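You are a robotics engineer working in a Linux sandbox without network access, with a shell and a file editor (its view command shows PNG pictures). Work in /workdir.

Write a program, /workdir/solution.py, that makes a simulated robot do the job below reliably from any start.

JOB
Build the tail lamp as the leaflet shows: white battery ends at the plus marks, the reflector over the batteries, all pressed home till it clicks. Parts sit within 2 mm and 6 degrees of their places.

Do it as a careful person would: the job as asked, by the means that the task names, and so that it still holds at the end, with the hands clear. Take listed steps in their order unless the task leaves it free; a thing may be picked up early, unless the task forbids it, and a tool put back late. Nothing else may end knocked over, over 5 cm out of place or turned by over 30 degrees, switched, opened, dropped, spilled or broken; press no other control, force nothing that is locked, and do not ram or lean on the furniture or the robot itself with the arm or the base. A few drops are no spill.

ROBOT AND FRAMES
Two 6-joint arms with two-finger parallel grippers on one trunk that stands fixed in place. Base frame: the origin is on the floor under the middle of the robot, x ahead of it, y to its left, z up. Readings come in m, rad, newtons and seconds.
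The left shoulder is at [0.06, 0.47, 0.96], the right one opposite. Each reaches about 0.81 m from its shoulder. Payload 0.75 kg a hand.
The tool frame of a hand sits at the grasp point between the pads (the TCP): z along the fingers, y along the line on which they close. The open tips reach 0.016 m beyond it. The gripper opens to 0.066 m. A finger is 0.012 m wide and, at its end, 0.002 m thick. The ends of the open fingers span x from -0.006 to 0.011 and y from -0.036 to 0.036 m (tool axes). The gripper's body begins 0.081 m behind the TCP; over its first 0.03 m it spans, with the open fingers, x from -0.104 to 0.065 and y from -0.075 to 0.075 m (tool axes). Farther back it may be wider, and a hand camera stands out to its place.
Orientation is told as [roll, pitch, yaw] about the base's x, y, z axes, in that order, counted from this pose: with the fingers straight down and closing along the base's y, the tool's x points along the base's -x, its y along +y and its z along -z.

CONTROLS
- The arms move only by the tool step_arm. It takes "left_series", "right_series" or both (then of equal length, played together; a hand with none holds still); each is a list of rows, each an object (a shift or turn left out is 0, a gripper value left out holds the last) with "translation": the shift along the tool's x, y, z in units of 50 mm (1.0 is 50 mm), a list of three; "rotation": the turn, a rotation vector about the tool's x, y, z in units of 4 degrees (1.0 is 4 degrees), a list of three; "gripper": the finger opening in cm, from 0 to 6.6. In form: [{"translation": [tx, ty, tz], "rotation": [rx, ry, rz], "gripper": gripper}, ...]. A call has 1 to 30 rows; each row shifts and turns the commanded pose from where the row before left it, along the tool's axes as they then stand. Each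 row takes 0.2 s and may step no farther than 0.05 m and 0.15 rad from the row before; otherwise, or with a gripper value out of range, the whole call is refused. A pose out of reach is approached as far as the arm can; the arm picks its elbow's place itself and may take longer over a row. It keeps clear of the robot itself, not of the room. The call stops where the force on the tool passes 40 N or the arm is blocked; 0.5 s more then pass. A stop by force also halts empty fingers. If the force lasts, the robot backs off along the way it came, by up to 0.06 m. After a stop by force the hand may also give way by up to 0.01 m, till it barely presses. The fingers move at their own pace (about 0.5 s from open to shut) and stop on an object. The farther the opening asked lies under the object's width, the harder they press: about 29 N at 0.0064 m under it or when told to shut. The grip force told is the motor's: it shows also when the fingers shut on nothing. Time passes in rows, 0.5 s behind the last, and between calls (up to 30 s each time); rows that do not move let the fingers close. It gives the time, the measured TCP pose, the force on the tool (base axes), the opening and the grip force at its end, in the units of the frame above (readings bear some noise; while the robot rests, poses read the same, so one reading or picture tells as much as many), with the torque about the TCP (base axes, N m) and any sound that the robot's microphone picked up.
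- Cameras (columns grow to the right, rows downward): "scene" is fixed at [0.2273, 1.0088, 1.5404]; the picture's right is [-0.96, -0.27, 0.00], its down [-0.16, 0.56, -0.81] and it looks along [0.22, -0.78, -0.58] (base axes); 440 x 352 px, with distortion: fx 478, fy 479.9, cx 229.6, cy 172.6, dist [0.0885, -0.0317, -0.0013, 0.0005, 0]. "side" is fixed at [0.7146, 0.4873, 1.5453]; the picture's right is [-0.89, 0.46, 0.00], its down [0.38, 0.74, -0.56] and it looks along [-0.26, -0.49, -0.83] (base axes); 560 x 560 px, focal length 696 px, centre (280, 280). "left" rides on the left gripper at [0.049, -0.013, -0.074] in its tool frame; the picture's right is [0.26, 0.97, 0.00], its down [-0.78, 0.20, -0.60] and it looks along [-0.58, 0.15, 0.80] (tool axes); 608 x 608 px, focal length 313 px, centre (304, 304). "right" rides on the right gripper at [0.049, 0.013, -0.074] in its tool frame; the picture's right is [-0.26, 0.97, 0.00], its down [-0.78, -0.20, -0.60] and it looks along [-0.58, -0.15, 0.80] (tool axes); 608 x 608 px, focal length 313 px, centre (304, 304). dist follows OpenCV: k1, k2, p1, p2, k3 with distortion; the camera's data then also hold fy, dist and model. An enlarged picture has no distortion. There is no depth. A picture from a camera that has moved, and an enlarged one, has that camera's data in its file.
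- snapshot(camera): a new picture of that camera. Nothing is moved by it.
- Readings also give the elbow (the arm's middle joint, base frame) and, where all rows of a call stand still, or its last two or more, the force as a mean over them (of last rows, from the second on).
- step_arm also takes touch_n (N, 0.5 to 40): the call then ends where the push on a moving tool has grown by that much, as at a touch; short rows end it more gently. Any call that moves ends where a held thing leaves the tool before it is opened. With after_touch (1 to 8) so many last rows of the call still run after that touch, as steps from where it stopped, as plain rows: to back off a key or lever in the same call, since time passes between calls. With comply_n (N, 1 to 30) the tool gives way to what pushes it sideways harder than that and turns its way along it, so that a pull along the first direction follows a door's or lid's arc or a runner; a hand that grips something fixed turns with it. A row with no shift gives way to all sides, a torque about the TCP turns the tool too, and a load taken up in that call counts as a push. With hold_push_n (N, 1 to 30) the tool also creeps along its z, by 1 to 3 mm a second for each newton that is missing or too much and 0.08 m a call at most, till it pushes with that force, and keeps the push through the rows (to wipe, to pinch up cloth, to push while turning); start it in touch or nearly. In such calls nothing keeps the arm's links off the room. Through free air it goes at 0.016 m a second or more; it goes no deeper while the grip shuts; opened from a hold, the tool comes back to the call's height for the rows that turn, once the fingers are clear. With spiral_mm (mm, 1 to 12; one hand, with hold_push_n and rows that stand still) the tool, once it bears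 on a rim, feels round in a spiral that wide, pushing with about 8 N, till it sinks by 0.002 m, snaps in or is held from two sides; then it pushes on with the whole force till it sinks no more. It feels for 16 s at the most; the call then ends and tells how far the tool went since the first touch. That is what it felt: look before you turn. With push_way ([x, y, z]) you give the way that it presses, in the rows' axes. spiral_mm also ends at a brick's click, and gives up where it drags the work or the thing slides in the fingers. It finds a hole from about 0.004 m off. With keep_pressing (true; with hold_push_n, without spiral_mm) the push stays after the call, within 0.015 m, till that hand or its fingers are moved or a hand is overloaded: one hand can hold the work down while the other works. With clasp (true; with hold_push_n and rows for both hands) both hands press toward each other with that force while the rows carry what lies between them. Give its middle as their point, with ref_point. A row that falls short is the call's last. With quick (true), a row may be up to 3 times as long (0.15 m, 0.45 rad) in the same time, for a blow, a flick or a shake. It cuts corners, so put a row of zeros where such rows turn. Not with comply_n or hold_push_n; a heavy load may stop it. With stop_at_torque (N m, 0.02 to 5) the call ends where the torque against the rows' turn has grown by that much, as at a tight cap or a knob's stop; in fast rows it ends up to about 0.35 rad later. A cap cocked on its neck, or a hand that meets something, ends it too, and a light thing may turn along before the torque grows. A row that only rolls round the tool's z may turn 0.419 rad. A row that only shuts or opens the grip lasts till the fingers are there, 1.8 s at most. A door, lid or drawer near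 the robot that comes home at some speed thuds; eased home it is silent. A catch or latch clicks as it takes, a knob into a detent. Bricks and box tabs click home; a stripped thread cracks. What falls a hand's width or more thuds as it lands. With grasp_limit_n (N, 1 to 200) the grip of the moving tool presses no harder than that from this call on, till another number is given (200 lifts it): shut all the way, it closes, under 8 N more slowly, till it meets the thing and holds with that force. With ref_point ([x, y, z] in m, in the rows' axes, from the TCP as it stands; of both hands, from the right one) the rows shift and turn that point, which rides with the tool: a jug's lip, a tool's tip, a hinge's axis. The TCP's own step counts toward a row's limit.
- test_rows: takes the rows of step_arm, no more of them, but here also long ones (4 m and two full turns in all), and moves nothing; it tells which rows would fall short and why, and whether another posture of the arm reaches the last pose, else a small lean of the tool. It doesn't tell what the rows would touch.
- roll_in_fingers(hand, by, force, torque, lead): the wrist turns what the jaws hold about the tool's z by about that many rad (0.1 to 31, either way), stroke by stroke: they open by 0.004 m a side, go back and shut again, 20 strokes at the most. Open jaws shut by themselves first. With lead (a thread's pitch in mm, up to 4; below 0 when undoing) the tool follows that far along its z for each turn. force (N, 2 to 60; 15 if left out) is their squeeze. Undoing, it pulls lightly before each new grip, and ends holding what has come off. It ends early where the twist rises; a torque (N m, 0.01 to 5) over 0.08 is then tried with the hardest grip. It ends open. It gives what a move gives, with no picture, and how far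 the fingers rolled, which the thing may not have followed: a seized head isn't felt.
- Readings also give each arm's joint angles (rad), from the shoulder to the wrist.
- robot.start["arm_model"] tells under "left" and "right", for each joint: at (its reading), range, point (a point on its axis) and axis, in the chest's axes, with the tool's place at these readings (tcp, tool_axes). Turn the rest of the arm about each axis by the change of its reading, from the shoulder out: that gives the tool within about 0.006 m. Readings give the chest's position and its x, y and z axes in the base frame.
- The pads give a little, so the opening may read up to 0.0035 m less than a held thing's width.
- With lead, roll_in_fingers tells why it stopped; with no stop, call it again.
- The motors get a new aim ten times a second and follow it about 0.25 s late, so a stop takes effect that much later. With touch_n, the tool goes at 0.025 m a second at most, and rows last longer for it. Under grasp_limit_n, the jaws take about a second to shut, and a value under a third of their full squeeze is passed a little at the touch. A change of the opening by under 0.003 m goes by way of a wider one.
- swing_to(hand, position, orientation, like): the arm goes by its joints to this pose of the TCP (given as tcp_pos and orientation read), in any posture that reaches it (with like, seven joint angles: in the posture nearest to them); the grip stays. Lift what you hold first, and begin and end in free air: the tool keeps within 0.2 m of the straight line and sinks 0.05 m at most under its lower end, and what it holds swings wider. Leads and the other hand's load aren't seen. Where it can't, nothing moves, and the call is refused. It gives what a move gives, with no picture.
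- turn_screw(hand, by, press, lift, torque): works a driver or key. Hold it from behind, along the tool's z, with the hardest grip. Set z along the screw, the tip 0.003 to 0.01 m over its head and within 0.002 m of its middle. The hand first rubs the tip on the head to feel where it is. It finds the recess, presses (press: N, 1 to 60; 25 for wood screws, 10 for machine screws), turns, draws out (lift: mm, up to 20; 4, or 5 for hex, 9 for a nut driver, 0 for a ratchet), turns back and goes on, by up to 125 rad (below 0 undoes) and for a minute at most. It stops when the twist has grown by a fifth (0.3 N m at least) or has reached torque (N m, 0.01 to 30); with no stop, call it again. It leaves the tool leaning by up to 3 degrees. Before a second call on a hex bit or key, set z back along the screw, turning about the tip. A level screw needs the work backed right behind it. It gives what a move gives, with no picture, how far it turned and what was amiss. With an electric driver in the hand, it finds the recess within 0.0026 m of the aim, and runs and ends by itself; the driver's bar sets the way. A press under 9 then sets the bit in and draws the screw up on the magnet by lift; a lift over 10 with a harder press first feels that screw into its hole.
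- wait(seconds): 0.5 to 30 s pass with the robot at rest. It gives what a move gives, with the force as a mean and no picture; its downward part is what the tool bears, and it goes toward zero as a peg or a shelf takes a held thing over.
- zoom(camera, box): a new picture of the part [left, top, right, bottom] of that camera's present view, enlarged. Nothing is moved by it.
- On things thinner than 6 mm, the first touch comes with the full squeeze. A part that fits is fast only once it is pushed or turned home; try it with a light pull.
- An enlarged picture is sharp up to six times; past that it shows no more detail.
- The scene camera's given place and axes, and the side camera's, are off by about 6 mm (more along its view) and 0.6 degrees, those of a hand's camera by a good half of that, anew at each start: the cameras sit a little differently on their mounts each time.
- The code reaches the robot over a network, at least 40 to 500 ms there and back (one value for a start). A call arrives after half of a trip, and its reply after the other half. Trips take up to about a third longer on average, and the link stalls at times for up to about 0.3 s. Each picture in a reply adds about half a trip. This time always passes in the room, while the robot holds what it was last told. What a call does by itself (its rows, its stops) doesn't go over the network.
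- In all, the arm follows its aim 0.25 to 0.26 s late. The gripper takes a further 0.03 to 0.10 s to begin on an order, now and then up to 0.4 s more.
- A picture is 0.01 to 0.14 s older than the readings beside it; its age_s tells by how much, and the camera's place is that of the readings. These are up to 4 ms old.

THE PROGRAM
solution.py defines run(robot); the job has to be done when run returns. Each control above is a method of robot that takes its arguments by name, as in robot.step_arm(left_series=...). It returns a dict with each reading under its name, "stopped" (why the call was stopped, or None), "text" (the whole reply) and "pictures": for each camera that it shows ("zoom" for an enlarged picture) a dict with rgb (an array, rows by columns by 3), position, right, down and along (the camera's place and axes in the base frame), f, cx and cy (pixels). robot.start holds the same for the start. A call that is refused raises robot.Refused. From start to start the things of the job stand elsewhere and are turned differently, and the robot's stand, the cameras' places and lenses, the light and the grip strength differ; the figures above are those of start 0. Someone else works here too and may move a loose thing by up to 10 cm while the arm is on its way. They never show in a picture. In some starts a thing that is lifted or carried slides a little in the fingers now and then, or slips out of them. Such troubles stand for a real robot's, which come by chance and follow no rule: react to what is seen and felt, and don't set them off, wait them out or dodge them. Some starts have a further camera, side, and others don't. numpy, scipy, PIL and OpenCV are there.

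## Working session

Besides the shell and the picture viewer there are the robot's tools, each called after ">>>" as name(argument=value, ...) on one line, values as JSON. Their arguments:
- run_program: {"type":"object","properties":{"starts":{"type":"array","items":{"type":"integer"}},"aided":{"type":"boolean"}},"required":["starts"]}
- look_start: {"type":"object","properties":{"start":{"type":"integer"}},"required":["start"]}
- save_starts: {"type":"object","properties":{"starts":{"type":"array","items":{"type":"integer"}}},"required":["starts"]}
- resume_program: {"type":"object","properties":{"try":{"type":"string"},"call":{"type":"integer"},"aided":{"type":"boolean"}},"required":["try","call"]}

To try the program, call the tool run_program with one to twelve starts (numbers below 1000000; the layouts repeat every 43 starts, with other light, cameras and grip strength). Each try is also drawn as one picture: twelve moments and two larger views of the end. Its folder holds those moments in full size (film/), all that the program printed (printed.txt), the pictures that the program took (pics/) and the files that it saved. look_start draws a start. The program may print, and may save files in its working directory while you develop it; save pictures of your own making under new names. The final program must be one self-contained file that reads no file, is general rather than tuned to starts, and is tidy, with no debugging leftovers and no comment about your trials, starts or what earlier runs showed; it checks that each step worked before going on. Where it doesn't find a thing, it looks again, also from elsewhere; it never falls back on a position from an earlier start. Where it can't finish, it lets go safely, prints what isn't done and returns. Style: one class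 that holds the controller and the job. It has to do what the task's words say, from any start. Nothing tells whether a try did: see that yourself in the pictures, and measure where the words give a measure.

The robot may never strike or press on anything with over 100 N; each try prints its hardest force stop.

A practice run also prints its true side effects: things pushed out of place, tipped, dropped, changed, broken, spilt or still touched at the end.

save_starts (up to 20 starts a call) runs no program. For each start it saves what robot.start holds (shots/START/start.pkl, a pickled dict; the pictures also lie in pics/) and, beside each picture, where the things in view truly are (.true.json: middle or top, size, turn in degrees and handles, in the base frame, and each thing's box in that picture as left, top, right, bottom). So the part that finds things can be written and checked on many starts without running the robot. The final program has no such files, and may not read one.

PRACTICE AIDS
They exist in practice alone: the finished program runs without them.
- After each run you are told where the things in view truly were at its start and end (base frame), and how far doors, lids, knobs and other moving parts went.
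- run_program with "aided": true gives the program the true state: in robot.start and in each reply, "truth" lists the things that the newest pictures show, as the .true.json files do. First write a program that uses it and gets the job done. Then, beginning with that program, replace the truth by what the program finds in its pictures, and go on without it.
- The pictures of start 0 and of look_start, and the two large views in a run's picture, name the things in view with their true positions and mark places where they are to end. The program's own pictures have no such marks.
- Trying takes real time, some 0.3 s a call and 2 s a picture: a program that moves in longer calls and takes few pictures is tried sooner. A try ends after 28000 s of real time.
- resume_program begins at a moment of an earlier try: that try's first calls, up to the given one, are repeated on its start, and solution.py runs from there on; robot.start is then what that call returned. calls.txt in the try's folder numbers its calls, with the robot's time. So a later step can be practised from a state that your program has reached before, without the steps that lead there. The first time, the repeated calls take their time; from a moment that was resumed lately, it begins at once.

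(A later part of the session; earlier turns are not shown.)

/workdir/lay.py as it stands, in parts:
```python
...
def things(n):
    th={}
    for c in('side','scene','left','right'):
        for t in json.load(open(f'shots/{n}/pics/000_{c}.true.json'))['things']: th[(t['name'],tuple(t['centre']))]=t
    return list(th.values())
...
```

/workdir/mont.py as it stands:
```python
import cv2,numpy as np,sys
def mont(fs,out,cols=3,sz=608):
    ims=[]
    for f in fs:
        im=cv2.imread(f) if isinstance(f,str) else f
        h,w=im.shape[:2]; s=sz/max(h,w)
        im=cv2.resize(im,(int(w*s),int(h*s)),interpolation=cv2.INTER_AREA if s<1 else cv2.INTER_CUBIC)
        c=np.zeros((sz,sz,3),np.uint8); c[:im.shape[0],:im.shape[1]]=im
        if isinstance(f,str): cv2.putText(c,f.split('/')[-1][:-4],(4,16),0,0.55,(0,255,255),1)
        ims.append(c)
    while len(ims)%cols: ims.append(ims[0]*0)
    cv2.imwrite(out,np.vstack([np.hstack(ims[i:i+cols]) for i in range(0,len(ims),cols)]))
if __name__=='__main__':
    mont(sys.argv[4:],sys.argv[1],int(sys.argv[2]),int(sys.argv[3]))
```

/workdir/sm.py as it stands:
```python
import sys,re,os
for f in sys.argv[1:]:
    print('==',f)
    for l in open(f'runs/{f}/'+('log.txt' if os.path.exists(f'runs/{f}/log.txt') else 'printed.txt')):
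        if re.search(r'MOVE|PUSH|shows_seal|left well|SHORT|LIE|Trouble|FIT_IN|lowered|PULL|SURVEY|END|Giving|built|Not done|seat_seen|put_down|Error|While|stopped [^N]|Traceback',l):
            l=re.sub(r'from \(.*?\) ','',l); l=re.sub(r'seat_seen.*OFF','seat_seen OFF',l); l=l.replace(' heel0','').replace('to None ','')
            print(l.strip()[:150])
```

```bash
cd /workdir && python3 sm.py 028_start24 028_start25 028_start28 028_start30 028_start17 028_start6 | grep -vE "lowered|seat_seen|left well|put_down" | cut -c1-170
```

```text
== 028_start24
45 SURVEY base(428 87 741.3 -125°) battery(375 -66 758.9 80°) battery(331 -57 758.5 -100°) circuit board(378 281 758.5 -87°) mirror block(305 141 741.
45 MOVE battery left x0 yaw0 lean24 w14 clock 90.8
79  FIT_IN None seated True clock 181.6
79 MOVE battery left x0 yaw0 lean-8 w14 clock 181.6
110  FIT_IN None seated True clock 245.5
110 MOVE circuit board left x0 yaw-90 lean-0 w38 clock 245.5
141  FIT_IN None seated True clock 311.1
141 MOVE mirror block left x0 yaw-90 lean-0 w22 clock 311.1
183  FIT_IN None seated True clock 393.1
183 MOVE seal left x0 yaw180 lean-0 w58 clock 393.1
203   LIE seal [-2.7 -0.5  3.7  0.4 -3.  -0. ] tip [-1.5  1.4  8.9] 0.46 0.66 0.66 0.66 ['hooked'] (428 91 738.1 -126°)
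207   PUSH True -1.0
210   shows_seal True
212  FIT_IN None seated True clock 472.5
212 MOVE lens left x-32 yaw180 lean40 w58 to (434 390 738.7 -160°) clock 472.5
Trouble: the fingers didn't get round the lens.
222 MOVE lens left x-32 yaw180 lean32 w58 to (419 405 738.8 -160°) clock 496.6
[call 231 heard None stopped stopped in row 10 (left hand): the held thing left the tool; the commanded pose is now the measured one ]
Trouble: the lens is not in the fingers.
253 SURVEY lens(544 21 739.4 -90°) table 738.9 clock 563.1
253 MOVE lens left x-18 yaw180 lean40 w58 to (434 390 738.9 -160°) clock 563.1
289 MOVE lens left x0 yaw0 lean-0 w58 clock 662.6
317   LIE lens [-2.4 -0.3  2.3  0.5 -1.   0.4] tip [-0.6  2.6 26.4] 0.56 0.46 ['hooked'] (421 90 739.8 -126°)
321   PUSH True -1.0
324   LIE lens [ 0.3 -0.1  1.2  0.6 -0.   0. ] tip [ 0.9 -0.4 51.6] 0.60 0.52 ['level'] (417 85 739.9 -126°)
329   LIE lens [ 0.4 -0.1  1.3  0.8  0.1  0.1] tip [-0.5  1.5 23. ] 0.54 0.46 ['level'] (417 85 739.7 -126°)
334  FIT_IN None seated True clock 782.2
334 MOVE reflector left x0 yaw-90 lean-0 w52 clock 782.2
369  FIT_IN None seated True clock 860.6
The lamp is built.
370 END clock 865.5
== 028_start25
60 SURVEY base(375 62 740.8 3°) battery(314 -72 758.5 -76°) battery(358 -62 757.9 104°) circuit board(346 288 757.6 -79°) mirror block(429 -59 740.2 1
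60 MOVE battery left x0 yaw180 lean16 w14 clock 113.0
91  FIT_IN None seated True clock 205.5
91 MOVE battery left x0 yaw0 lean16 w14 clock 205.5
121  FIT_IN None seated True clock 285.7
121 MOVE circuit board left x0 yaw180 lean-0 w38 clock 285.7
158  FIT_IN None seated True clock 377.4
158 MOVE mirror block right x0 yaw-90 lean-0 w22 to (299 7 740.1 -45°) clock 377.4
180 MOVE mirror block left x0 yaw180 lean-0 w37 clock 432.5
225  FIT_IN None seated True clock 539.5
225 MOVE seal left x0 yaw180 lean-0 w58 clock 539.5
250   LIE seal [-2.8 -0.5  3.5  0.2 -3.1 -0. ] tip [ 2.  -2.8  6.3] 0.50 0.73 0.73 0.73 ['hooked'] (378 65 738.1 1°)
254   PUSH True -1.0
258   LIE seal [-0.9 -0.4  3.7  0.4 -3.3  0.1] tip [-2.6  1.2 52. ] 0.52 0.71 0.71 0.71 ['hooked'] (385 64 738.2 0°)
264   PUSH True -1.0
268   LIE seal [-3.1 -0.3  2.6 -5.5 -0.1  0.1] tip [ 0.7  2.1 53.7] 0.51 0.74 0.75 0.62 ['level'] (389 63 738.2 0°)
272   LIE seal [ 0.4 -0.5  0.5 -0.1  0.2  0.1] tip [-1.8  1.1  6.7] 0.45 0.69 0.68 0.65 ['level'] (390 60 737.8 -0°)
276   LIE seal [ 0.4 -0.5  0.7  0.1  0.3  0.1] tip [-0.5  2.5 48.4] 0.52 0.74 0.74 0.74 ['level'] (389 60 736.0 0°)
281   LIE seal [ 0.5  0.4  0.5 -0.2  0.1  0. ] tip [-0.1  0.6  6.1] 0.48 0.71 0.71 0.68 ['level'] (390 62 737.9 1°)
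285   LIE seal [ 0.6  0.4  1.8 -2.8 -0.   0. ] tip [ 0.1 -0.8 52.6] 0.55 0.74 0.74 0.70 ['level'] (390 62 737.3 1°)
289   LIE seal [ 0.4 -0.1  0.5 -0.1  0.1 -0.1] tip [0.3 0.  5.5] 0.50 0.71 0.71 0.67 ['level'] (390 59 738.1 0°)
293   LIE seal [-3.2  0.1  2.3 -4.6 -0.6 -0.2] tip [-0.6  1.5 48.3] 0.54 0.74 0.62 0.62 ['level'] (389 60 736.4 0°)
297  FIT_IN raised seated False clock 774.4
Trouble: the seal is not down in its place.
300 MOVE seal left x0 yaw180 lean8 w58 clock 779.7
305   shows_seal True
305 MOVE lens left x32 yaw0 lean40 w58 to (449 427 738.7 -40°) clock 791.4
325 MOVE lens left x0 yaw180 lean-0 w58 clock 853.0
348   LIE lens [-3.5 -0.6  1.3 -0.4 -2.  -0.1] tip [ 1.5 -0.3 23.2] 0.61 0.46 ['hooked'] (387 56 739.2 -1°)
352   PUSH True -1.0
355   LIE lens [-2.5 -0.1  1.8 -0.5 -1.4 -0.7] tip [-4.7  0.9 51.5] 0.61 0.49 ['hooked'] (397 55 739.3 -1°)
358   LIE lens [-2.4 -0.1  1.8 -0.4 -1.4 -0.7] tip [ 0.6 -0.9 22.6] 0.61 0.45 ['hooked'] (396 55 739.2 -1°)
362   PUSH True -1.0
365   LIE lens [ 0.5 -0.1  0.8 -0.4 -0.2  0.1] tip [-2.   1.8 54.1] 0.61 0.50 ['level'] (402 53 739.3 -1°)
368   LIE lens [ 0.5 -0.1  1.  -0.3 -0.2  0.1] tip [ 1.  -1.3 22.1] 0.58 0.44 ['level'] (402 54 739.3 -1°)
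374  FIT_IN None seated True clock 984.7
Trouble: the reflector is not where it was.
414 SURVEY reflector(360 224 757.9 101°) table 739.7 clock 1047.1
414 MOVE reflector left x0 yaw90 lean-0 w52 clock 1047.1
449  FIT_IN None seated True clock 1138.9
The lamp is built.
450 END clock 1144.4
== 028_start28
53 SURVEY base(460 15 737.7 -95°) battery(336 -25 755.0 116°) battery(296 -44 755.1 -64°) circuit board(387 208 754.8 -82°) mirror block(429 342 737.7
53 MOVE base left x-15 yaw180 lean16 w58 to (305 77 737.5 40°) clock 98.3
Trouble: the base can't be made out from close by.
61 MOVE base left x0 yaw180 lean16 w58 to (305 77 737.4 40°) clock 144.9
Trouble: the base is not where it was.
94 SURVEY base(508 7 738.1 -95°) table 737.9 clock 239.9
94 MOVE base right x30 yaw0 lean32 w58 to (290 92 737.9 -100°) clock 239.9
114 MOVE battery left x0 yaw0 lean8 w14 clock 303.7
150  FIT_IN None seated True clock 406.2
150 MOVE battery left x0 yaw180 lean8 w14 clock 406.2
187  FIT_IN None seated True clock 498.5
187 MOVE circuit board left x0 yaw180 lean-0 w38 clock 498.5
217  FIT_IN None seated True clock 566.3
217 MOVE mirror block left x0 yaw-90 lean-0 w22 clock 566.3
250  FIT_IN None seated True clock 643.5
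250 MOVE seal left x0 yaw180 lean-0 w58 clock 643.5
276   LIE seal [-2.2 -0.5  3.6  0.2 -2.7  0. ] tip [-1.1 -0.1  7.7] 0.41 0.75 0.69 0.69 ['hooked'] (287 97 737.8 -102°)
280   PUSH True -1.0
284   LIE seal [-1.4 -0.3  3.8  0.1 -3.2  0.2] tip [-1.3  1.1 52.6] 0.45 0.67 0.68 0.68 ['hooked'] (286 93 737.6 -102°)
291   PUSH True -1.0
295   LIE seal [-3.2 -0.3  2.4 -4.7 -0.5  0. ] tip [-0.3 -0.7 52.7] 0.48 0.73 0.73 0.59 ['level'] (285 89 737.6 -102°)
299   LIE seal [ 0.4 -0.4  0.4  0.1 -0.1 -0. ] tip [ 0.2 -0.3  5.9] 0.42 0.70 0.70 0.66 ['level'] (283 89 737.9 -102°)
303   LIE seal [-3.2 -0.1  2.  -5.  -1.3 -0.3] tip [-0.8 -0.3 50.8] 0.47 0.76 0.60 0.76 ['level'] (283 88 737.8 -102°)
307   LIE seal [ 0.4  0.5  0.6 -0.2 -0.   0. ] tip [2.1 0.5 6.4] 0.45 0.68 0.68 0.64 ['level'] (287 89 737.5 -101°)
310   shows_seal True
312  FIT_IN None seated True clock 846.8
312 MOVE lens right x18 yaw0 lean8 w58 clock 846.8
348   LIE lens [ 0.5 -0.9  1.3 -0.3 -0.   0.2] tip [17.4 -1.5 24.6] 0.58 0.33 ['level'] (285 91 735.9 -102°)
351   LIE lens [ 0.5 -0.9  1.1 -0.4 -0.1  0.3] tip [19.9 -1.1 43.4] 0.62 0.40 ['level'] (285 90 735.8 -102°)
354   LIE lens [ 0.6 -0.9  1.3 -0.3 -0.1  0.2] tip [15.9  0.1 24.9] 0.58 0.32 ['level'] (285 90 736.0 -102°)
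360  FIT_IN None seated True clock 974.8
360 MOVE reflector left x0 yaw180 lean-0 w44 clock 974.8
385  FIT_IN None seated True clock 1037.3
The lamp is built.
386 END clock 1043.4
== 028_start30
51 SURVEY base(442 21 735.6 177°) battery(404 -101 752.6 -115°) battery(445 -121 752.9 64°) circuit board(445 238 752.6 -109°) mirror block(326 44 735
51 MOVE base left x0 yaw0 lean16 w58 to (401 18 735.4 80°) clock 93.8
72 MOVE battery right x0 yaw0 lean-0 w14 clock 157.7
109  FIT_IN None seated True clock 261.9
109 MOVE battery right x0 yaw180 lean8 w14 clock 261.9
143  FIT_IN None seated True clock 344.1
143 MOVE circuit board left x0 yaw0 lean-0 w38 clock 344.1
176  FIT_IN None seated True clock 429.7
176 MOVE mirror block left x0 yaw90 lean-0 w22 clock 429.7
203  FIT_IN None seated True clock 490.8
203 MOVE seal left x0 yaw0 lean8 w58 clock 490.8
229   LIE seal [ 1.1 -0.6  3.3 -0.6  1.8 -0.1] tip [2.9 1.2 6.1] 0.38 0.74 0.74 0.74 ['hooked'] (403 15 736.0 83°)
233   PUSH True 1.0
236   shows_seal True
238  FIT_IN None seated True clock 588.5
238 MOVE lens right x-18 yaw180 lean8 w58 clock 588.5
[call 249 heard None stopped stopped in row 8 (right hand): the held thing left the tool; the commanded pose is now the measured one ]
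Trouble: the lens is not in the fingers.
252 MOVE lens right x0 yaw180 lean16 w58 clock 633.1
277   LIE lens [ 0.  -0.   1.1  0.3  0.1 -0. ] tip [ 2.7 -0.1 25.2] 0.53 0.19 ['level'] (404 9 736.4 81°)
280   LIE lens [ 0.5  0.   0.7  0.3  0.1 -0.5] tip [ 2.  -0.9 54. ] 0.59 0.21 ['level'] (404 9 736.3 81°)
284   LIE lens [ 0.   0.   1.3  0.3  0.  -0. ] tip [ 0.8 -1.  23.5] 0.52 0.20 ['level'] (404 9 736.3 81°)
290  FIT_IN None seated True clock 727.8
290 MOVE reflector left x0 yaw90 lean16 w52 clock 727.8
326  FIT_IN None seated True clock 815.0
The lamp is built.
327 END clock 821.4
== 028_start17
55 SURVEY base(492 59 740.9 -116°) battery(345 -80 758.5 110°) battery(302 -95 757.9 -71°) circuit board(284 222 758.2 -93°) mirror block(280 29 740.2
55 MOVE base right x30 yaw0 lean32 w58 to (384 39 740.6 -120°) clock 91.7
75 MOVE battery left x0 yaw0 lean16 w14 clock 144.7
115  FIT_IN None seated True clock 230.7
115 MOVE battery left x0 yaw180 lean16 w14 clock 230.7
152  FIT_IN None seated True clock 313.9
152 MOVE circuit board left x0 yaw180 lean-0 w38 clock 313.9
180  FIT_IN None seated True clock 366.3
180 MOVE mirror block left x0 yaw-90 lean-0 w22 clock 366.3
225  FIT_IN None seated True clock 454.3
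225 MOVE base left x0 yaw180 lean-0 w58 to (309 39 738.5 -80°) clock 454.3
Trouble: the base is not in the fingers.
256 SURVEY base(312 41 739.5 -80°) table 738.6 clock 527.9
256 MOVE seal left x0 yaw180 lean-0 w58 clock 527.9
[call 268 heard None stopped stopped in row 11 (left hand): the held thing left the tool; the commanded pose is now the measured one ]
268  FIT_IN raised seated False clock 562.2
Trouble: the seal is not in the fingers.
294 SURVEY seal(331 78 761.7 97°) table 739.2 clock 623.9
294 MOVE seal left x0 yaw180 lean8 w58 clock 623.9
318   LIE seal [ 0.8 -0.5  3.6  0.1  3.2 -0. ] tip [ 0.5 -1.   7.4] 0.41 0.59 0.64 0.64 ['hooked'] (306 42 738.8 -80°)
322   PUSH True 1.0
325   shows_seal True
327  FIT_IN None seated True clock 725.8
327 MOVE lens right x0 yaw0 lean8 w58 clock 725.8
350   LIE lens [-0.3  0.8  1.   0.1  0.  -1.1] tip [-0.6 -0.8 24. ] 0.54 0.40 ['level'] (302 43 738.9 -80°)
353   LIE lens [-0.3  0.7  0.8 -0.  -0.1 -1.1] tip [ 0.8 -0.3 48. ] 0.58 0.46 ['level'] (302 43 738.9 -80°)
357   LIE lens [-0.1  0.6  1.2 -0.1 -0.  -1.1] tip [ 0.3  0.3 23.4] 0.56 0.42 ['level'] (302 42 738.8 -80°)
363  FIT_IN None seated True clock 809.9
363 MOVE reflector left x0 yaw180 lean-0 w44 clock 809.9
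395  FIT_IN None seated True clock 875.7
The lamp is built.
396 END clock 880.9
== 028_start6
46 SURVEY base(588 24 736.7 139°) battery(414 -103 753.8 70°) battery(371 -88 753.8 -110°) circuit board(474 250 753.9 -56°) mirror block(395 205 736.
46 MOVE base left x30 yaw0 lean32 w58 to (369 42 736.3 80°) clock 77.8
Trouble: the fingers didn't get round the base.
60 MOVE base left x15 yaw0 lean40 w58 to (369 42 736.6 80°) clock 130.6
Trouble: the fingers didn't get round the base.
74 MOVE base left x30 yaw0 lean40 w58 to (369 42 736.9 80°) clock 165.4
96 MOVE battery right x0 yaw180 lean8 w14 clock 215.8
134  FIT_IN None seated True clock 301.6
134 MOVE battery right x0 yaw0 lean-8 w14 clock 301.6
170  FIT_IN None seated True clock 386.4
170 MOVE base left x0 yaw180 lean-0 w58 to (369 42 739.0 -100°) clock 386.4
194 MOVE circuit board left x0 yaw180 lean-0 w38 clock 450.6
230  FIT_IN None seated True clock 520.1
230 MOVE mirror block left x0 yaw180 lean-0 w37 clock 520.1
Trouble: the fingers didn't close on the mirror block.
244 MOVE mirror block left x0 yaw-90 lean-0 w22 clock 552.1
Trouble: the mirror block is not where it was.
269 SURVEY mirror block(384 292 738.5 -8°) table 738.6 clock 603.6
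269 MOVE mirror block left x0 yaw180 lean8 w37 clock 603.6
302  FIT_IN None seated True clock 680.4
302 MOVE seal left x0 yaw180 lean-0 w58 clock 680.4
333   LIE seal [-0.5 -0.3  0.6  0.2 -0.2  0. ] tip [ 0.1 -1.   6.4] 0.38 0.64 0.64 0.44 ['level'] (368 44 739.4 -100°)
336   shows_seal True
338  FIT_IN None seated True clock 773.2
338 MOVE lens right x0 yaw0 lean16 w58 clock 773.2
362   LIE lens [ 2.2 -0.7  2.4  0.1  1.1  0. ] tip [ 2.5 -3.4 25. ] 0.63 0.35 ['hooked'] (371 45 738.3 -102°)
366   PUSH True 1.0
369   LIE lens [-0.8 -0.1  1.3  0.2 -0.  -0.1] tip [ 1.6  1.4 51.6] 0.66 0.48 ['level'] (373 49 738.3 -102°)
372   LIE lens [-0.6 -0.1  1.7  0.3  0.1 -0.1] tip [ 1.1 -0.5 20.3] 0.62 0.30 ['level'] (373 50 738.8 -102°)
378  FIT_IN None seated True clock 864.6
378 MOVE reflector left x0 yaw180 lean-0 w44 clock 864.6
414  FIT_IN None seated True clock 941.6
The lamp is built.
415 END clock 946.2
```

```bash
cd /workdir && awk '($1>=374 && $1<=420) || /Trouble/' runs/028_start25/log.txt | cut -c1-200 | grep -v cand | head -20; awk '($1>=53 && $1<=64)' runs/028_start28/log.txt | cut -c1-200;  awk '($1>=225 && $1<=235)' runs/028_start17/log.txt | cut -c1-200; cd runs/028_start28 && ls | grep -E "d0(29|30)"; python3 ../../mont.py ../../v/a.png 3 520 d0295_lie.jpg d0299_lie.jpg d0303_lie.jpg ../028_start25/d0268_lie.jpg ../028_start25/d0285_lie.jpg $(ls ../028_start25/d038*_sight_reflector.jpg | head -1)
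```

```text
Trouble: the seal is not down in its place.
 374  FIT_IN None seated True clock 984.7
 376   sight reflector far False 0.11/242[-1.3 -6.   1.5 -0.2 -0.2 -0.2] 0.22/270[-2.8 -0.6  4.1 -1.1  0.7 -0.5] (711 240 757.3 76°)
 378   sight reflector far False 0.14/139[-4.8 -6.2  1.3 -0.9  0.2  0.9] 0.04/282[-1.9 -3.1  1.5 -0.1  0.6 -1.8] (711 240 757.3 76°)
Trouble: the reflector is not where it was.
 380    grip 72.2 -> 64.2
 381       tip [712.2 238.1 887.8] F [ 0.9 -0.9 -5.1]
 414 SURVEY reflector(360 224 757.9 101°) table 739.7 clock 1047.1
 414 MOVE reflector left x0 yaw90 lean-0 heel0 w52 from (360 224 757.9 101°) to None clock 1047.1
 417   sight base far True 0.56/985[-0.5 -0.6 -0.2 -0.1  0.3 -0.3] 0.56/985[-9.5 -1.5 -0.2 -0.1  0.  -1.2] (401 53 739.1 -1°)
 419   sight reflector far True 0.67/240[ 1.9  0.4 -0.2 -0.1  0.1 -0.1] 0.67/240[ 1.9  0.3 -0.2 -0.3 -0.1 -3.8] (359 226 758.0 101°)
  53   cand reflector 0.39/283 | (599 -20 771.5 -4°)1.12
  53 GROUND [ 260.3 -193. ] [525.6 496.3]
  53 SURVEY base(460 15 737.7 -95°) battery(336 -25 755.0 116°) battery(296 -44 755.1 -64°) circuit board(387 208 754.8 -82°) mirror block(429 342 737.7 83°) seal(474 187 755.7 98°) lens(467 -130 736.
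  53 MOVE base left x-15 yaw180 lean16 heel0 w58 from (460 15 737.7 -95°) to (305 77 737.5 40°) clock 98.3
  56   sight base far True 0.51/1459[-1.9 -0.7 -6.6 -0.3 -0.2 -0. ] 0.22/1454[ 3.2 -1.8 -1.5  1.4  1.3 -3.1] (460 19 736.8 -95°)
  58   sight base near False 0.05/1534[0.6 2.4 0.5 0.  0.2 0.4] 0.05/1329[ 6.2  3.6  3.2  2.1 -2.  -3.8] (460 19 736.8 -95°)
  60    grip 74.1 -> 66.1
  61       tip [458.2  34.3 783.8] F [-0.7  1.  -4.7]
  61 MOVE base left x0 yaw180 lean16 heel0 w58 from (460 19 736.8 -95°) to (305 77 737.4 40°) clock 144.9
  63   sight base far False 0.10/1226[-4.9 -2.2 -1.8 -0.   0.2  0.1] 0.15/1600[ 2.7 -1.8  0.   0.3 -0.5 -4.5] (460 19 736.8 -95°)
 225   seat_seen 0.51/1273[ 0.2  0.4  0.2 -0.2  0.   0. ] 0.81/257[-0.4 -0.1  0.6 -0.2  1.3  0.1] 0.81/257[-0.4 -0.2 -3.4 -0.4  1.4  0.1] 0.80/257[-0.4 -0.3 -7.3 -0.6  1.5  0.1] 0.79/197[-0.3  0.1  0.
 225  FIT_IN None seated True clock 454.3
 225 MOVE base left x0 yaw180 lean-0 heel0 w58 from (384 40 738.0 -122°) to (309 39 738.5 -80°) clock 454.3
 227   sight base far True 0.49/1248[-2.1 -0.7  0.2 -0.6 -0.2 -0. ] 0.49/1248[-0.8 -1.   0.2 -0.2 -0.3 -1.6] (385 42 738.2 -122°)
 229   sight base near True 0.46/1204[-0.4  0.2  0.4  0.1  0.1  0. ] (385 42 738.5 -122°)
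 230       tip [386.2  41.8 738.3] F [ 1.4 -3.2  5.5]
 232    grip 0.0 -> 56.9
 234   held 0.46/1147[-0.1  0.1 -0.6 -0.  -0.1 -0.1] width 56.9
 234  put_down (309 39 738.5 -80°)
d0294_seating.jpg
d0295_lie.jpg
d0299_lie.jpg
d0302_seating.jpg
d0303_lie.jpg
d0307_lie.jpgls: cannot access '../028_start25/d038*_sight_reflector.jpg': No such file or directory
```

View /workdir/v/a.png

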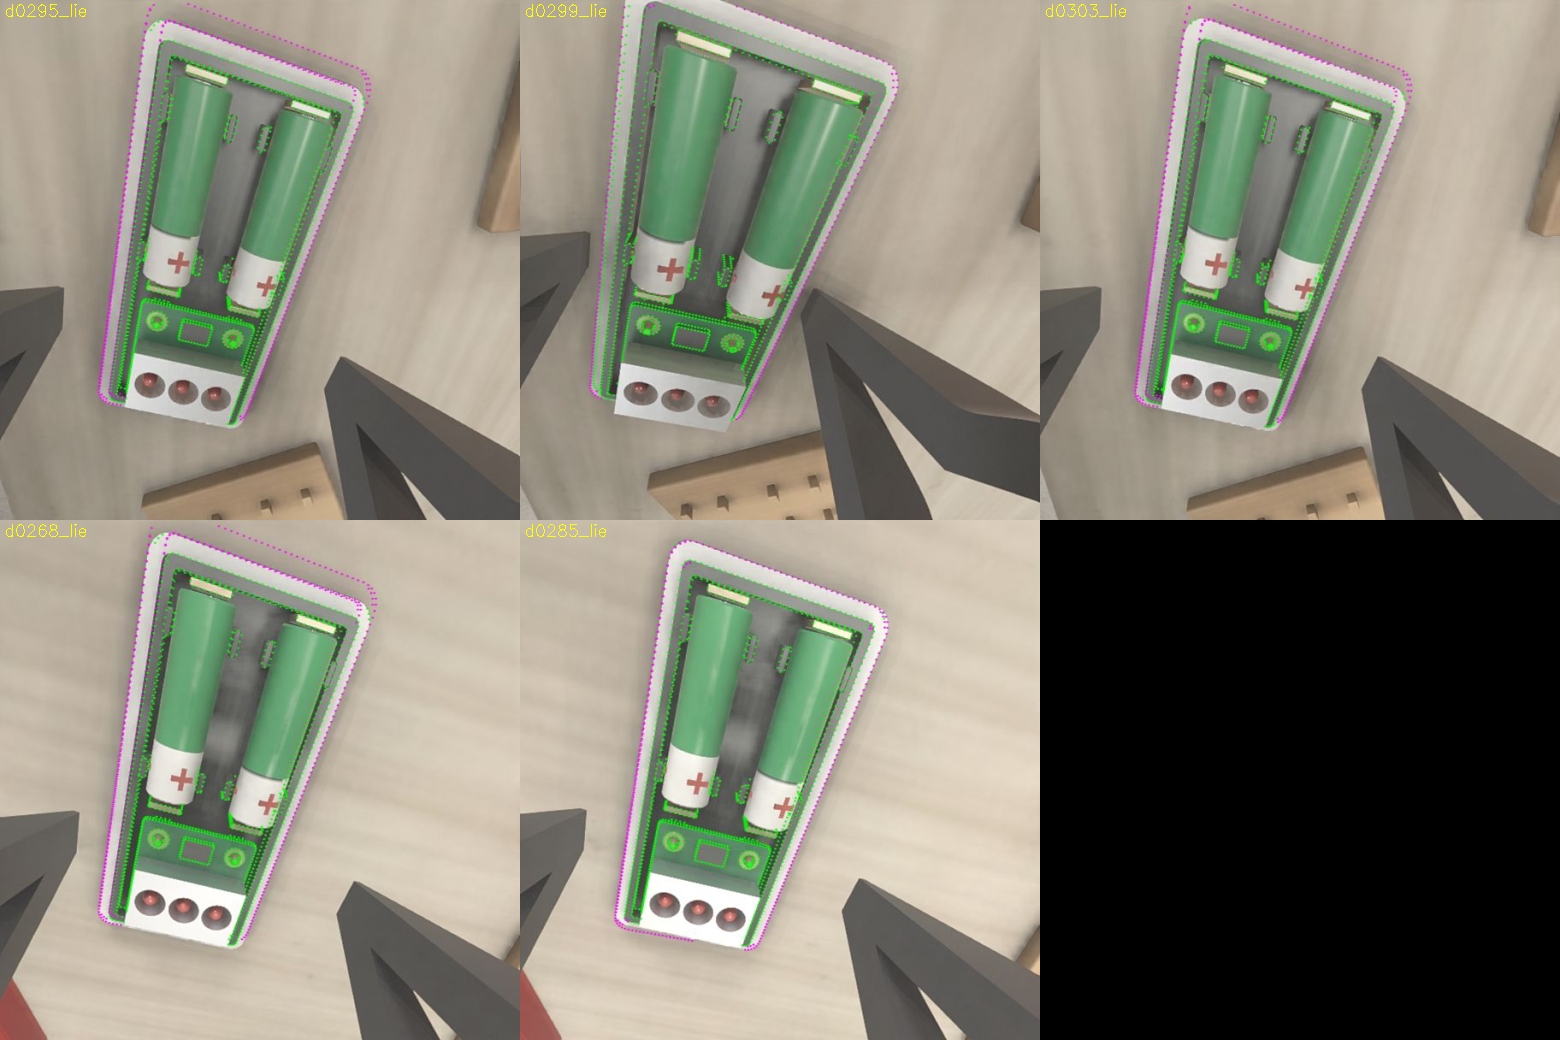

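```bash
cd /workdir && cat src/fit.py && grep -E "cand reflector" runs/028_start25/log.txt | cut -c1-200; cd runs/028_start25; python3 ../../mont.py ../../v/a.png 2 520 d0376_sight_reflector.jpg d0378_sight_reflector.jpg
```

```text
from shapes import *

# ---------------------------------------------------------------- fitting shapes to pictures

def view_of(picture):
    """A picture with its lens and its colour gradients."""
    rgb, grey = picture["rgb"], picture["rgb"].mean(2)
    soft = cv2.GaussianBlur(np.sqrt(rgb.astype(np.float32) / 255 + 0.02), (0, 0), 0.9)
    return SimpleNamespace(
        rgb=rgb, f=picture["f"], centre=np.array([picture["cx"], picture["cy"]]) - 0.5,
        size=np.array(rgb.shape[1::-1]), bright=np.float32(grey > 0.8 * np.percentile(grey[::4, ::4], 70)),
        read=frame(np.c_[picture["right"], picture["down"], picture["along"]], picture["position"]),
        gx=cv2.Sobel(soft, cv2.CV_32F, 1, 0, scale=1 / 8), gy=cv2.Sobel(soft, cv2.CV_32F, 0, 1, scale=1 / 8))


def project(view, points):
    return view.f * points[..., :2] / np.maximum(points[..., 2:], 1e-3) + view.centre


def lookup(image, pixels):
    pixels = np.ascontiguousarray(pixels, np.float32)
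    return cv2.remap(image, pixels, None, cv2.INTER_LINEAR, borderMode=cv2.BORDER_REPLICATE)


def visible_edges(view, form, T, covers=()):
    """The edge samples of a shape at T (camera frame) that the view shows."""
    eye = inv(T)[:3, 3]
    rows = [form.edges]
    if len(form.rods):
        middle, axis, radius = form.rods[:, :3], form.rods[:, 3:6], form.rods[:, 6:]
        out = eye - middle
        out -= axis * (out * axis).sum(1, keepdims=True)
        sine = np.minimum(radius / np.linalg.norm(out, axis=1, keepdims=True), 1)
        for side in (1, -1):
            way = unit(out) * sine + side * np.cross(axis, unit(out)) * np.sqrt(1 - sine ** 2)
            rows.append(np.c_[middle + radius * way, axis])
    rows = np.vstack(rows)
    seen = carry(T, rows[:, :3])
    pixels = project(view, seen)
    keep = (seen[:, 2] > 0.02) & (pixels > 4).all(1) & (pixels < view.size - 5).all(1)
    keep &= np.abs((unit(rows[:, :3] - eye) * rows[:, 3:]).sum(1)) < 0.95
    keep[keep] = ~hidden(seen[keep], np.zeros(3), covers, 0.7 * MM)
    keep[keep] = ~hidden(rows[keep, :3], eye, form.solids, -0.12 * MM)
    return rows[keep], keep


def edge_geometry(view, rows, T):
    """Each sample's pixel, its normal, and how a twist of the shape moves it along that."""
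    seen = carry(T, rows[:, :3])
    pixels = project(view, seen)
    along = unit(project(view, seen + 1e-4 * rows[:, 3:] @ T[:3, :3].T) - pixels)
    normals = np.c_[along[:, 1], -along[:, 0]]
    pull = np.c_[normals, -(normals * seen[:, :2]).sum(1) / seen[:, 2]] * view.f / seen[:, 2:]
    pull = pull @ T[:3, :3]
    return pixels, normals, np.c_[pull, np.cross(rows[:, :3], pull)]


def edge_peaks(view, pixels, normals, reach, count=5):
    """Offsets and strengths of the picture's edges along each normal."""
    steps = np.arange(-reach - 1, reach + 2)
    across = pixels[:, None] + steps[:, None] * normals[:, None]
    along = np.c_[-normals[:, 1], normals[:, 0]][:, None]
    gx = sum(lookup(view.gx, across + s * along) for s in (-1.5, 0, 1.5)) / 3
    gy = sum(lookup(view.gy, across + s * along) for s in (-1.5, 0, 1.5)) / 3
    nx, ny = normals[:, None, None, 0], normals[:, None, None, 1]
    power = np.linalg.norm(gx * nx + gy * ny, axis=2)
    skew = np.linalg.norm(gy * nx - gx * ny, axis=2)
    left, middle, right = power[:, :-2], power[:, 1:-1], power[:, 2:]
    clean = np.maximum(middle - 1.5 * skew[:, 1:-1], 0)
    strength = np.where((middle > left) & (middle >= right), clean ** 2 / (clean + 0.006) / (clean + 0.02), 0)
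    offset = steps[1:-1] + 0.5 * (left - right) / np.minimum(left - 2 * middle + right, -1e-9)
    best = np.argsort(-strength, axis=1)[:, :count]
    return np.take_along_axis(offset, best, 1), np.take_along_axis(strength, best, 1)


def whiteness(view, form, T, covers):
    """From 0 to 1, how far the picture is bright where a shape is white."""
    rows = [] if form.white is None else visible_edges(view, shape([form.white], []), T, covers)[0]
    if not len(rows):
        return 1.0
    return np.clip((lookup(view.bright, project(view, carry(T, rows[:, :3]))[None]).mean() - 0.35) / 0.4, 0, 1)


def doubt(across, up, tilt, yaw):
    """Standard deviations of a pose in its own axes, from mm and degrees."""
    return np.array([across * MM, across * MM, up * MM, tilt * DEG, tilt * DEG, yaw * DEG])


def fit_shape(view, form, guess, spread, covers=(), reach=12, start=None):
    """Move a shape from its guessed pose (camera frame) onto the picture's edges."""
    T = (guess if start is None else start).copy()
    prior = np.diag(1 / spread ** 2)
    result = SimpleNamespace(T=T, score=0.0, count=0, weight=np.zeros((6, 6)))
    for stage, span in enumerate([reach, max(reach // 2, 4), 4]):
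        rows, _ = visible_edges(view, form, T, covers)
        if len(rows) < 15:
            return result
        pixels, normals, moves = edge_geometry(view, rows, T)
        offset, strength = edge_peaks(view, pixels, normals, span)
        away = twist(inv(guess) @ T)
        step = np.zeros(6)
        widths = np.geomspace(span / 3.5, max(span / 8, 0.6), 7)
        if stage == 0:
            grid = np.arange(-span, span + 1, 1.5)
            shifts = np.stack(np.meshgrid(grid, grid), -1).reshape(-1, 2)
            bins = np.arange(-2 * span, 2 * span + 1)
            table = (strength[:, :, None] * np.exp(-0.5 * ((offset[:, :, None] - bins) / 1.5) ** 2)).max(1)
            index = np.rint(shifts @ normals.T).astype(int) + 2 * span
            votes = table[np.arange(len(rows)), index].sum(1) * (1 - 0.1 * (shifts ** 2).sum(1) / span ** 2)
            wanted = normals @ shifts[votes.argmax()]
            step = np.linalg.solve(0.05 * moves.T @ moves + prior, 0.05 * moves.T @ wanted)
        for width in widths:
            miss = offset - (moves @ step)[:, None]
            weight = strength * np.exp(-0.5 * (miss / width) ** 2)
            weight /= weight.sum(1, keepdims=True) + 0.25
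            trust = 0.15 / width ** 2
            normal = trust * (moves * weight.sum(1)[:, None]).T @ moves + prior
            step = np.linalg.solve(normal, trust * moves.T @ (weight * offset).sum(1) - prior @ away)
        T = T @ untwist(step)
    miss = offset - (moves @ step)[:, None]
    score = (strength * np.exp(-0.5 * miss ** 2)).max(1).mean() * whiteness(view, form, T, covers)
    return SimpleNamespace(T=T, score=score, count=len(rows), weight=normal - prior)


def merit(fit):
    return fit.score * np.sqrt(fit.count)


def best_fit(view, form, guess, spread, covers=(), tries=1):
    """The best of several fits that begin at different poses round the guess."""
    scale = view.f / max(guess[2, 3], 0.05)
    reach = int(np.clip(2 * spread[:3].max() * scale, 8, 40))
    scatter = np.random.default_rng(0).normal(size=(tries, 6)) * 0.6
    scatter[0] = 0
    fits = [fit_shape(view, form, guess, spread, covers, reach, guess @ untwist(s * spread)) for s in scatter]
    fits = sorted(fits, key=merit)[-2:]
    return max((fit_shape(view, form, guess, spread, covers, 8, f.T) for f in fits), key=merit)
  16   cand reflector 0.61/283 0.36/241 0.36/283 | (725 227 758.2 75°)1.41 (685 33 746.8 171°)1.05 (722 28 751.0 171°)1.03
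  26   cand reflector 0.61/283 0.50/282 | (725 229 756.2 75°)1.43 (534 -73 765.3 111°)1.18
  32   cand reflector 0.46/282 | (713 232 756.1 77°)1.26
  45   cand reflector 0.35/282 0.44/282 | (564 -109 760.9 113°)1.18
  54   cand reflector 0.45/283 | (557 -104 760.2 111°)1.17
  60   cand reflector 0.12/239 0.62/283 | (551 -99 763.3 111°)1.30
 389   cand reflector 0.66/282 0.52/251 0.51/283 0.66/282 0.44/282 0.50/283 | (360 224 757.9 101°)1.39 (371 56 783.8 -0°)1.13 (707 72 752.7 84°)1.08 (360 224 757.8 101°)1.38 (377 40 744.6 87°)1.03 (72
 396   cand reflector 0.40/283 0.12/284 0.45/283 0.30/282 0.46/282 | (427 58 763.2 89°)1.09 (722 74 729.2 83°)1.11 (375 53 768.1 -1°)1.07
 400   cand reflector 0.54/170 0.56/169 | (443 56 743.3 88°)1.12 (444 54 738.0 88°)1.18
 408   cand reflector 0.43/282 0.24/284 0.23/284 0.24/284 0.58/239 | (367 57 762.3 177°)1.06 (376 55 763.8 178°)1.18
 412   cand reflector 0.35/282 0.32/283 | 
```

View /workdir/v/a.png

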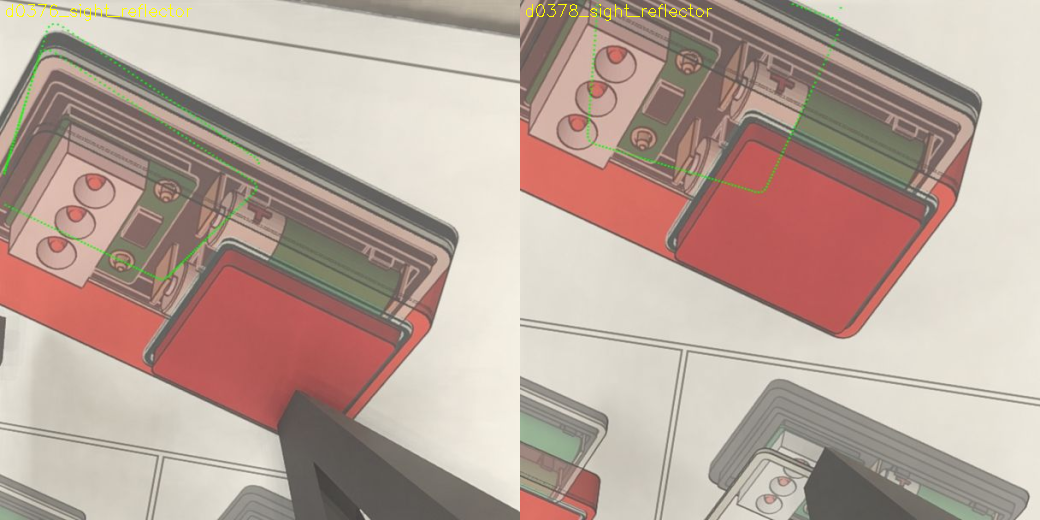

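```bash
cd /workdir && cat lay.py | head -30; python3 - <<'E'
from lay import things
import numpy as np, json, glob
for n in range(20):
    th=things(n)
    lf=[t for t in th if t['name']=='leaflet']
    if n==0: print(lf)
    parts=[t for t in th if t['name'] in ('lamp base','red lens','white seal','circuit board','red reflector','mirror block','green battery')]
    far=max(parts,key=lambda t:t['centre'][0])
    print(n,[ (np.round(t['centre'],3).tolist(),t['yaw']) for t in lf],far['name'],np.round(far['centre'][:2],3),'minx %.3f'%min(t['centre'][0] for t in parts),'y %.2f %.2f'%(min(t['centre'][1] for t in parts),max(t['centre'][1] for t in parts)))
E
grep -h "cand" runs/028_start*/log.txt runs/027_start*/log.txt runs/026_start*/log.txt | grep -oE "cand [a-z]+|\([0-9]+ -?[0-9]+ [0-9.]+ -?[0-9]+°\)[0-9.]+" | awk '/^cand/{n=$2;next} {x=substr($1,2)+0; if(x>600) print n,$0}' | sort | awk '{print}' | head -120 | column -c 200
```

```text
from dev import *
import json
def things(n):
    th={}
    for c in('side','scene','left','right'):
        for t in json.load(open(f'shots/{n}/pics/000_{c}.true.json'))['things']: th[(t['name'],tuple(t['centre']))]=t
    return list(th.values())
if __name__=='__main__':
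  ims=[]
  for n in range(20):
    im=np.full((400,400,3),255,np.uint8); P=lambda p:(int(200-p[1]*400),int(380-p[0]*400))
    for y in(.47,-.47):
        cv2.circle(im,P((.06,y)),int(.59*400),(200,200,200),1)
    for t in things(n):
        col={'lamp base':(0,0,0),'red lens':(0,0,200),'white seal':(200,200,0),'circuit board':(0,150,0),'red reflector':(0,0,255),'mirror block':(255,0,255),'green battery':(0,200,0),'ribbed board':(50,120,170)}.get(t['name'],(150,150,150))
        c=carry(truthT(t),np.c_[outline(t['size'][0]/2,t['size'][1]/2),np.zeros(4)])
        cv2.polylines(im,[np.array([P(p) for p in c])],True,col,1,cv2.LINE_AA)
        if t['name']=='mirror block': print(n,t['centre'],t['yaw'],end=' | ')
    cv2.putText(im,str(n),(5,20),0,.7,(0,0,0),2); ims.append(im[40:360,40:360].copy()); cv2.putText(ims[-1],str(n),(5,20),0,.7,(0,0,0),2)
  mont(ims,'v/a.png',5,320)
[]
0 [] lamp base [0.57 0.09] minx 0.368 y -0.16 0.27
1 [] mirror block [0.6  0.02] minx 0.286 y -0.17 0.20
2 [] white seal [0.54 0.25] minx 0.273 y -0.09 0.27
3 [([0.723, -0.023, 0.873], -96.0)] lamp base [ 0.51 -0.  ] minx 0.264 y -0.23 0.11
4 [] red lens [ 0.56 -0.13] minx 0.306 y -0.17 0.21
5 [([0.784, 0.123, 0.873], -93.0)] lamp base [0.59 0.1 ] minx 0.381 y -0.15 0.25
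6 [] lamp base [0.6  0.02] minx 0.379 y -0.13 0.26
7 [] white seal [0.51 0.21] minx 0.285 y -0.11 0.25
8 [] lamp base [0.55 0.09] minx 0.298 y -0.12 0.13
9 [] white seal [0.56 0.23] minx 0.296 y -0.05 0.27
10 [([0.71, 0.038, 0.873], -86.0)] red lens [ 0.52 -0.06] minx 0.286 y -0.07 0.24
11 [([0.663, 0.038, 0.873], -92.0)] red lens [ 0.49 -0.2 ] minx 0.340 y -0.20 0.20
12 [] red lens [ 0.6  -0.17] minx 0.318 y -0.17 0.12
13 [] red lens [ 0.53 -0.14] minx 0.297 y -0.14 0.27
14 [] mirror block [0.48 0.06] minx 0.298 y -0.10 0.23
15 [([0.686, 0.06, 0.873], -100.0)] red lens [ 0.46 -0.05] minx 0.203 y -0.14 0.18
16 [] red lens [ 0.5  -0.02] minx 0.277 y -0.08 0.26
17 [] red lens [ 0.5  -0.12] minx 0.276 y -0.12 0.22
18 [([0.711, -0.025, 0.873], -94.0)] lamp base [0.51 0.04] minx 0.254 y -0.22 0.06
19 [] lamp base [ 0.53 -0.06] minx 0.338 y -0.18 0.13bash: column: command not found
```

```bash
cd /workdir && python3 -c "
from lay import things
print([t for t in things(11) if t['name']=='leaflet'])"; for d in runs/028_start* runs/027_start* runs/026_start*; do echo -n "$d: "; grep -h "cand" $d/log.txt | grep -oE "cand [a-z]+|\([0-9]+ -?[0-9]+ [0-9.]+ -?[0-9]+°\)[0-9.]+" | awk '/^cand/{n=$2;next} {x=substr($1,2)+0; split($4,a,")"); if(x>600 && a[2]>1.15) printf "%s(%d,%d,z%d)%s ", substr(n,1,4),x,$2,$3,a[2]}' | cut -c1-330; echo; done; sed -n 1,22p runs/028_start25/log.txt | cut -c1-200
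```

```text
[{'name': 'leaflet', 'centre': [0.663, 0.038, 0.873], 'size': [0.42, 0.193, 0.265], 'yaw': -92.0, 'tilt': 0, 'foot_top_z': [0.74, 1.005], 'box': [391, 192, 608, 518]}]
runs/028_start15: refl(718,240,z758)1.32 refl(701,234,z757)1.31 refl(691,227,z755)1.27 

runs/028_start17: refl(725,256,z761)1.41 refl(725,256,z756)1.43 refl(714,253,z754)1.34 

runs/028_start21: refl(732,64,z759)1.23 refl(732,73,z756)1.32 refl(732,82,z754)1.34 lens(618,-227,z748)1.27 refl(618,-205,z758)1.23 lens(617,-225,z746)1.30 refl(611,-201,z760)1.29 lens(618,-222,z745)1.31 refl(608,-197,z764)1.35 

runs/028_start24: 
runs/028_start25: refl(725,227,z758)1.41 refl(725,229,z756)1.43 refl(713,232,z756)1.26 

runs/028_start26: refl(740,214,z756)1.27 

runs/028_start27: 
runs/028_start28: refl(637,147,z755)1.35 refl(640,145,z756)1.36 refl(636,147,z755)1.27 

runs/028_start29: refl(694,95,z767)1.25 refl(692,97,z765)1.21 refl(699,97,z757)1.19 

runs/028_start30: refl(694,165,z756)1.30 refl(678,163,z759)1.27 refl(676,162,z762)1.27 

runs/028_start31: 
runs/028_start6: base(601,-6,z753)1.18 base(619,12,z748)1.23 

runs/027_start20: 
runs/027_start21: refl(732,62,z759)1.25 refl(733,74,z757)1.32 refl(732,83,z754)1.34 lens(619,-228,z748)1.27 refl(618,-206,z758)1.23 lens(617,-225,z746)1.29 refl(611,-201,z761)1.30 lens(618,-222,z745)1.31 refl(608,-197,z764)1.36 

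runs/027_start22: base(623,-218,z748)1.19 

runs/027_start23: refl(736,222,z757)1.24 refl(735,222,z751)1.28 refl(730,218,z754)1.30 lens(606,-203,z738)1.30 lens(601,-201,z737)1.32 

runs/026_start0: 
runs/026_start1: 
runs/026_start13: refl(717,187,z749)1.36 refl(709,188,z753)1.35 refl(697,193,z756)1.31 

runs/026_start14: refl(714,240,z764)1.36 refl(706,235,z761)1.34 refl(709,230,z753)1.31 

runs/026_start15: refl(715,236,z763)1.28 refl(702,234,z757)1.32 refl(690,227,z755)1.27 

runs/026_start16: refl(665,224,z742)1.35 refl(652,216,z755)1.30 refl(653,211,z750)1.27 

runs/026_start17: refl(725,256,z760)1.41 refl(725,255,z756)1.43 refl(713,253,z756)1.27 

runs/026_start18: refl(730,115,z760)1.31 refl(716,112,z761)1.34 refl(708,105,z756)1.27 

runs/026_start19: 
runs/026_start2: refl(710,220,z762)1.37 refl(700,222,z759)1.34 refl(692,224,z758)1.23 

runs/026_start6: base(601,-6,z753)1.17 base(618,11,z747)1.23 

runs/026_start9: 
   3  eye left 0.59/446[ 0.4  0.4  1.7 -0.1 -0.1  0.1]
   5   cand base 0.55/1416 0.37/1359 0.07/1675 0.07/1593 | (376 62 737.6 1°)1.17
   8   cand battery 0.55/162 0.49/176 0.34/164 | (309 -65 757.6 -78°)1.43 (354 -58 754.6 103°)1.37 (358 -75 751.9 -78°)1.05
   9   cand circuit board 0.66/393 | (354 290 753.4 -81°)1.30
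  10   cand mirror block 0.63/270 | (425 -58 735.4 167°)1.43
  11   cand seal 0.71/703 | (442 270 757.9 99°)1.48
  13   cand lens 0.31/720 0.29/762 0.31/751 0.37/750 | (730 207 726.3 -104°)1.03
  16   cand reflector 0.61/283 0.36/241 0.36/283 | (725 227 758.2 75°)1.41 (685 33 746.8 171°)1.05 (722 28 751.0 171°)1.03
  18  eye left 0.61/446[ 0.3  0.4  1.7 -0.1 -0.1  0.1]
  19   cand base 0.60/1308 0.32/1464 | (375 65 736.8 1°)1.39
  20   cand circuit board 0.66/383 | (354 291 756.6 -81°)1.31
  21   cand mirror block 0.59/270 | (424 -58 737.9 167°)1.39
  22   cand seal 0.66/674 | (442 270 760.4 99°)1.45
  24   cand lens 0.62/752 0.20/721 0.31/752 0.37/750 | (530 -52 737.9 112°)1.34 (726 208 725.3 -103°)1.01
  26   cand reflector 0.61/283 0.50/282 | (725 229 756.2 75°)1.43 (534 -73 765.3 111°)1.18
  28  eye left 0.61/446[ 0.4  0.4  1.7 -0.1 -0.1  0.1]
  29   cand seal 0.70/677 | (442 273 759.5 99°)1.43
  31   cand lens 0.63/752 0.32/755 0.33/754 0.30/752 | (530 -48 736.2 112°)1.38
  32   cand reflector 0.46/282 | (713 232 756.1 77°)1.26
  35  eye right 0.58/446[ 4.8 -1.2  5.6  0.1  0.3  0.2]
  38   cand base 0.03/1402 0.03/1281 0.08/1595 0.07/1696 0.03/1527 0.02/1548 | 
  40   cand battery 0.41/159 0.46/160 | (330 -102 752.1 -78°)1.32 (374 -92 754.1 103°)1.37
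```

```bash
cd /workdir && for r in 020 021 022 023 024 025 026 027 028; do for d in runs/${r}_start*; do f=$d/log.txt; [ -f $f ] || f=$d/printed.txt; [ -f $f ] || continue; t=$(grep "Trouble" $f | sed 's/Trouble: the //; s/is not in the fingers/SLIP/; s/fingers didn.t get round the/round/; s/fingers didn.t close on the/close/; s/is not where it was/gone/' | sort | uniq -c | awk '{$1=$1; printf "%s | ", $0}'); e=$(grep -E "The lamp is built|Giving" $f | cut -c1-40); [ -n "$t" ] && echo "${d#runs/}: $t => $e"; done; done
```

```text
020_start11: 5 Trouble: a pose is out of the right arm's reach. | 1 base SLIP. | 3 mirror block gone. |  => Giving up: the mirror block could not be
020_start12: 1 lens gone. | 1 seal is not seen down in its place. |  => The lamp is built.
020_start2: 1 Trouble: a pose is out of the left arm's reach. | 3 lens SLIP. | 1 lens gone. |  => The lamp is built.
020_start4: 3 lamp gone. |  => The lamp is built.
021_start0: 1 base gone. | 3 lamp gone. | 1 round seal. | 1 seal can't be made out from close by. | 1 seal can't be made out in the fingers. | 1 seal is not seen down in its place. |  => Giving up: the seal could not be fitted.
021_start1: 1 round base. |  => The lamp is built.
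021_start11: 3 round base. |  => The lamp is built.
022_start3: 2 base gone. | 1 lamp gone. | 4 seal can't be made out from close by. | 1 seal didn't go home. | 2 seal gone. |  => Giving up: the seal could not be fitted.
022_start6: 1 seal didn't go home. |  => The lamp is built.
022_start9: 7 lamp gone. | 1 seal didn't go home. |  => 
023_start13: 1 base can't be made out from close by. | 2 base gone. | 1 lens SLIP. |  => Giving up: not found: base.
023_start14: 2 lens can't be made out from close by. | 3 lens gone. | 5 round lens. |  => Giving up: the lens could not be fitted.
023_start15: 2 base gone. | 1 left arm was stopped on its way. | 3 mirror block can't be made out from close by. | 2 mirror block gone. | 2 round mirror block. |  => Giving up: the mirror block could not be
023_start17: 1 base gone. | 1 lamp gone. | 1 lens SLIP. | 1 seal SLIP. |  => Giving up: not found: base.
023_start18: 2 circuit board SLIP. | 2 circuit board can't be made out from close by. | 1 circuit board can't be made out in the fingers. | 1 circuit board didn't go home. | 4 circuit board gone. |  => Giving up: the circuit board could not b
023_start19: 1 base gone. | 1 lens SLIP. |  => Giving up: not found: base.
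023_start3: 1 lens SLIP. | 1 round base. |  => The lamp is built.
023_start9: 1 base gone. | 1 lens SLIP. |  => Giving up: not found: base.
026_start13: 2 seal is not down in its place. |  => The lamp is built.
026_start15: 1 lens is not down in its place. | 1 mirror block can't be made out from close by. | 1 mirror block gone. |  => The lamp is built.
026_start17: 1 base SLIP. | 1 base can't be made out from close by. | 1 base gone. | 1 circuit board SLIP. | 1 round base. | 9 round circuit board. |  => Giving up: the circuit board could not b
026_start18: 1 seal is not down in its place. |  => The lamp is built.
026_start19: 1 base gone. | 1 reflector SLIP. |  => The lamp is built.
026_start2: 1 seal can't be made out from close by. | 1 seal is not down in its place. |  => The lamp is built.
026_start6: 1 base gone. |  => Giving up: not found: base.
026_start9: 1 round base. |  => The lamp is built.
027_start20: 2 battery SLIP. | 1 seal SLIP. |  => The lamp is built.
027_start21: 1 Trouble: matmul: Input operand 1 does not have enough dimensions (has 0, gufunc core with signature (n?,k),(k,m?)->(n?,m?) requires 1). | 1 seal is not down in its place. |  => Giving up: not found: seal.
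027_start22: 1 base SLIP. | 1 lens SLIP. |  => The lamp is built.
027_start23: 1 round base. |  => The lamp is built.
028_start17: 1 base SLIP. | 1 seal SLIP. |  => The lamp is built.
028_start24: 1 lens SLIP. | 1 round lens. |  => The lamp is built.
028_start25: 1 reflector gone. | 1 seal is not down in its place. |  => The lamp is built.
028_start26: 1 close seal. | 8 round seal. | 1 seal can't be made out from close by. |  => Giving up: the seal could not be fitted.
028_start28: 1 base can't be made out from close by. | 1 base gone. |  => The lamp is built.
028_start30: 1 lens SLIP. |  => The lamp is built.
028_start31: 10 base gone. | 1 lamp gone. |  => Giving up: the battery could not be fitt
028_start6: 1 close mirror block. | 1 mirror block gone. | 2 round base. |  => The lamp is built.
```

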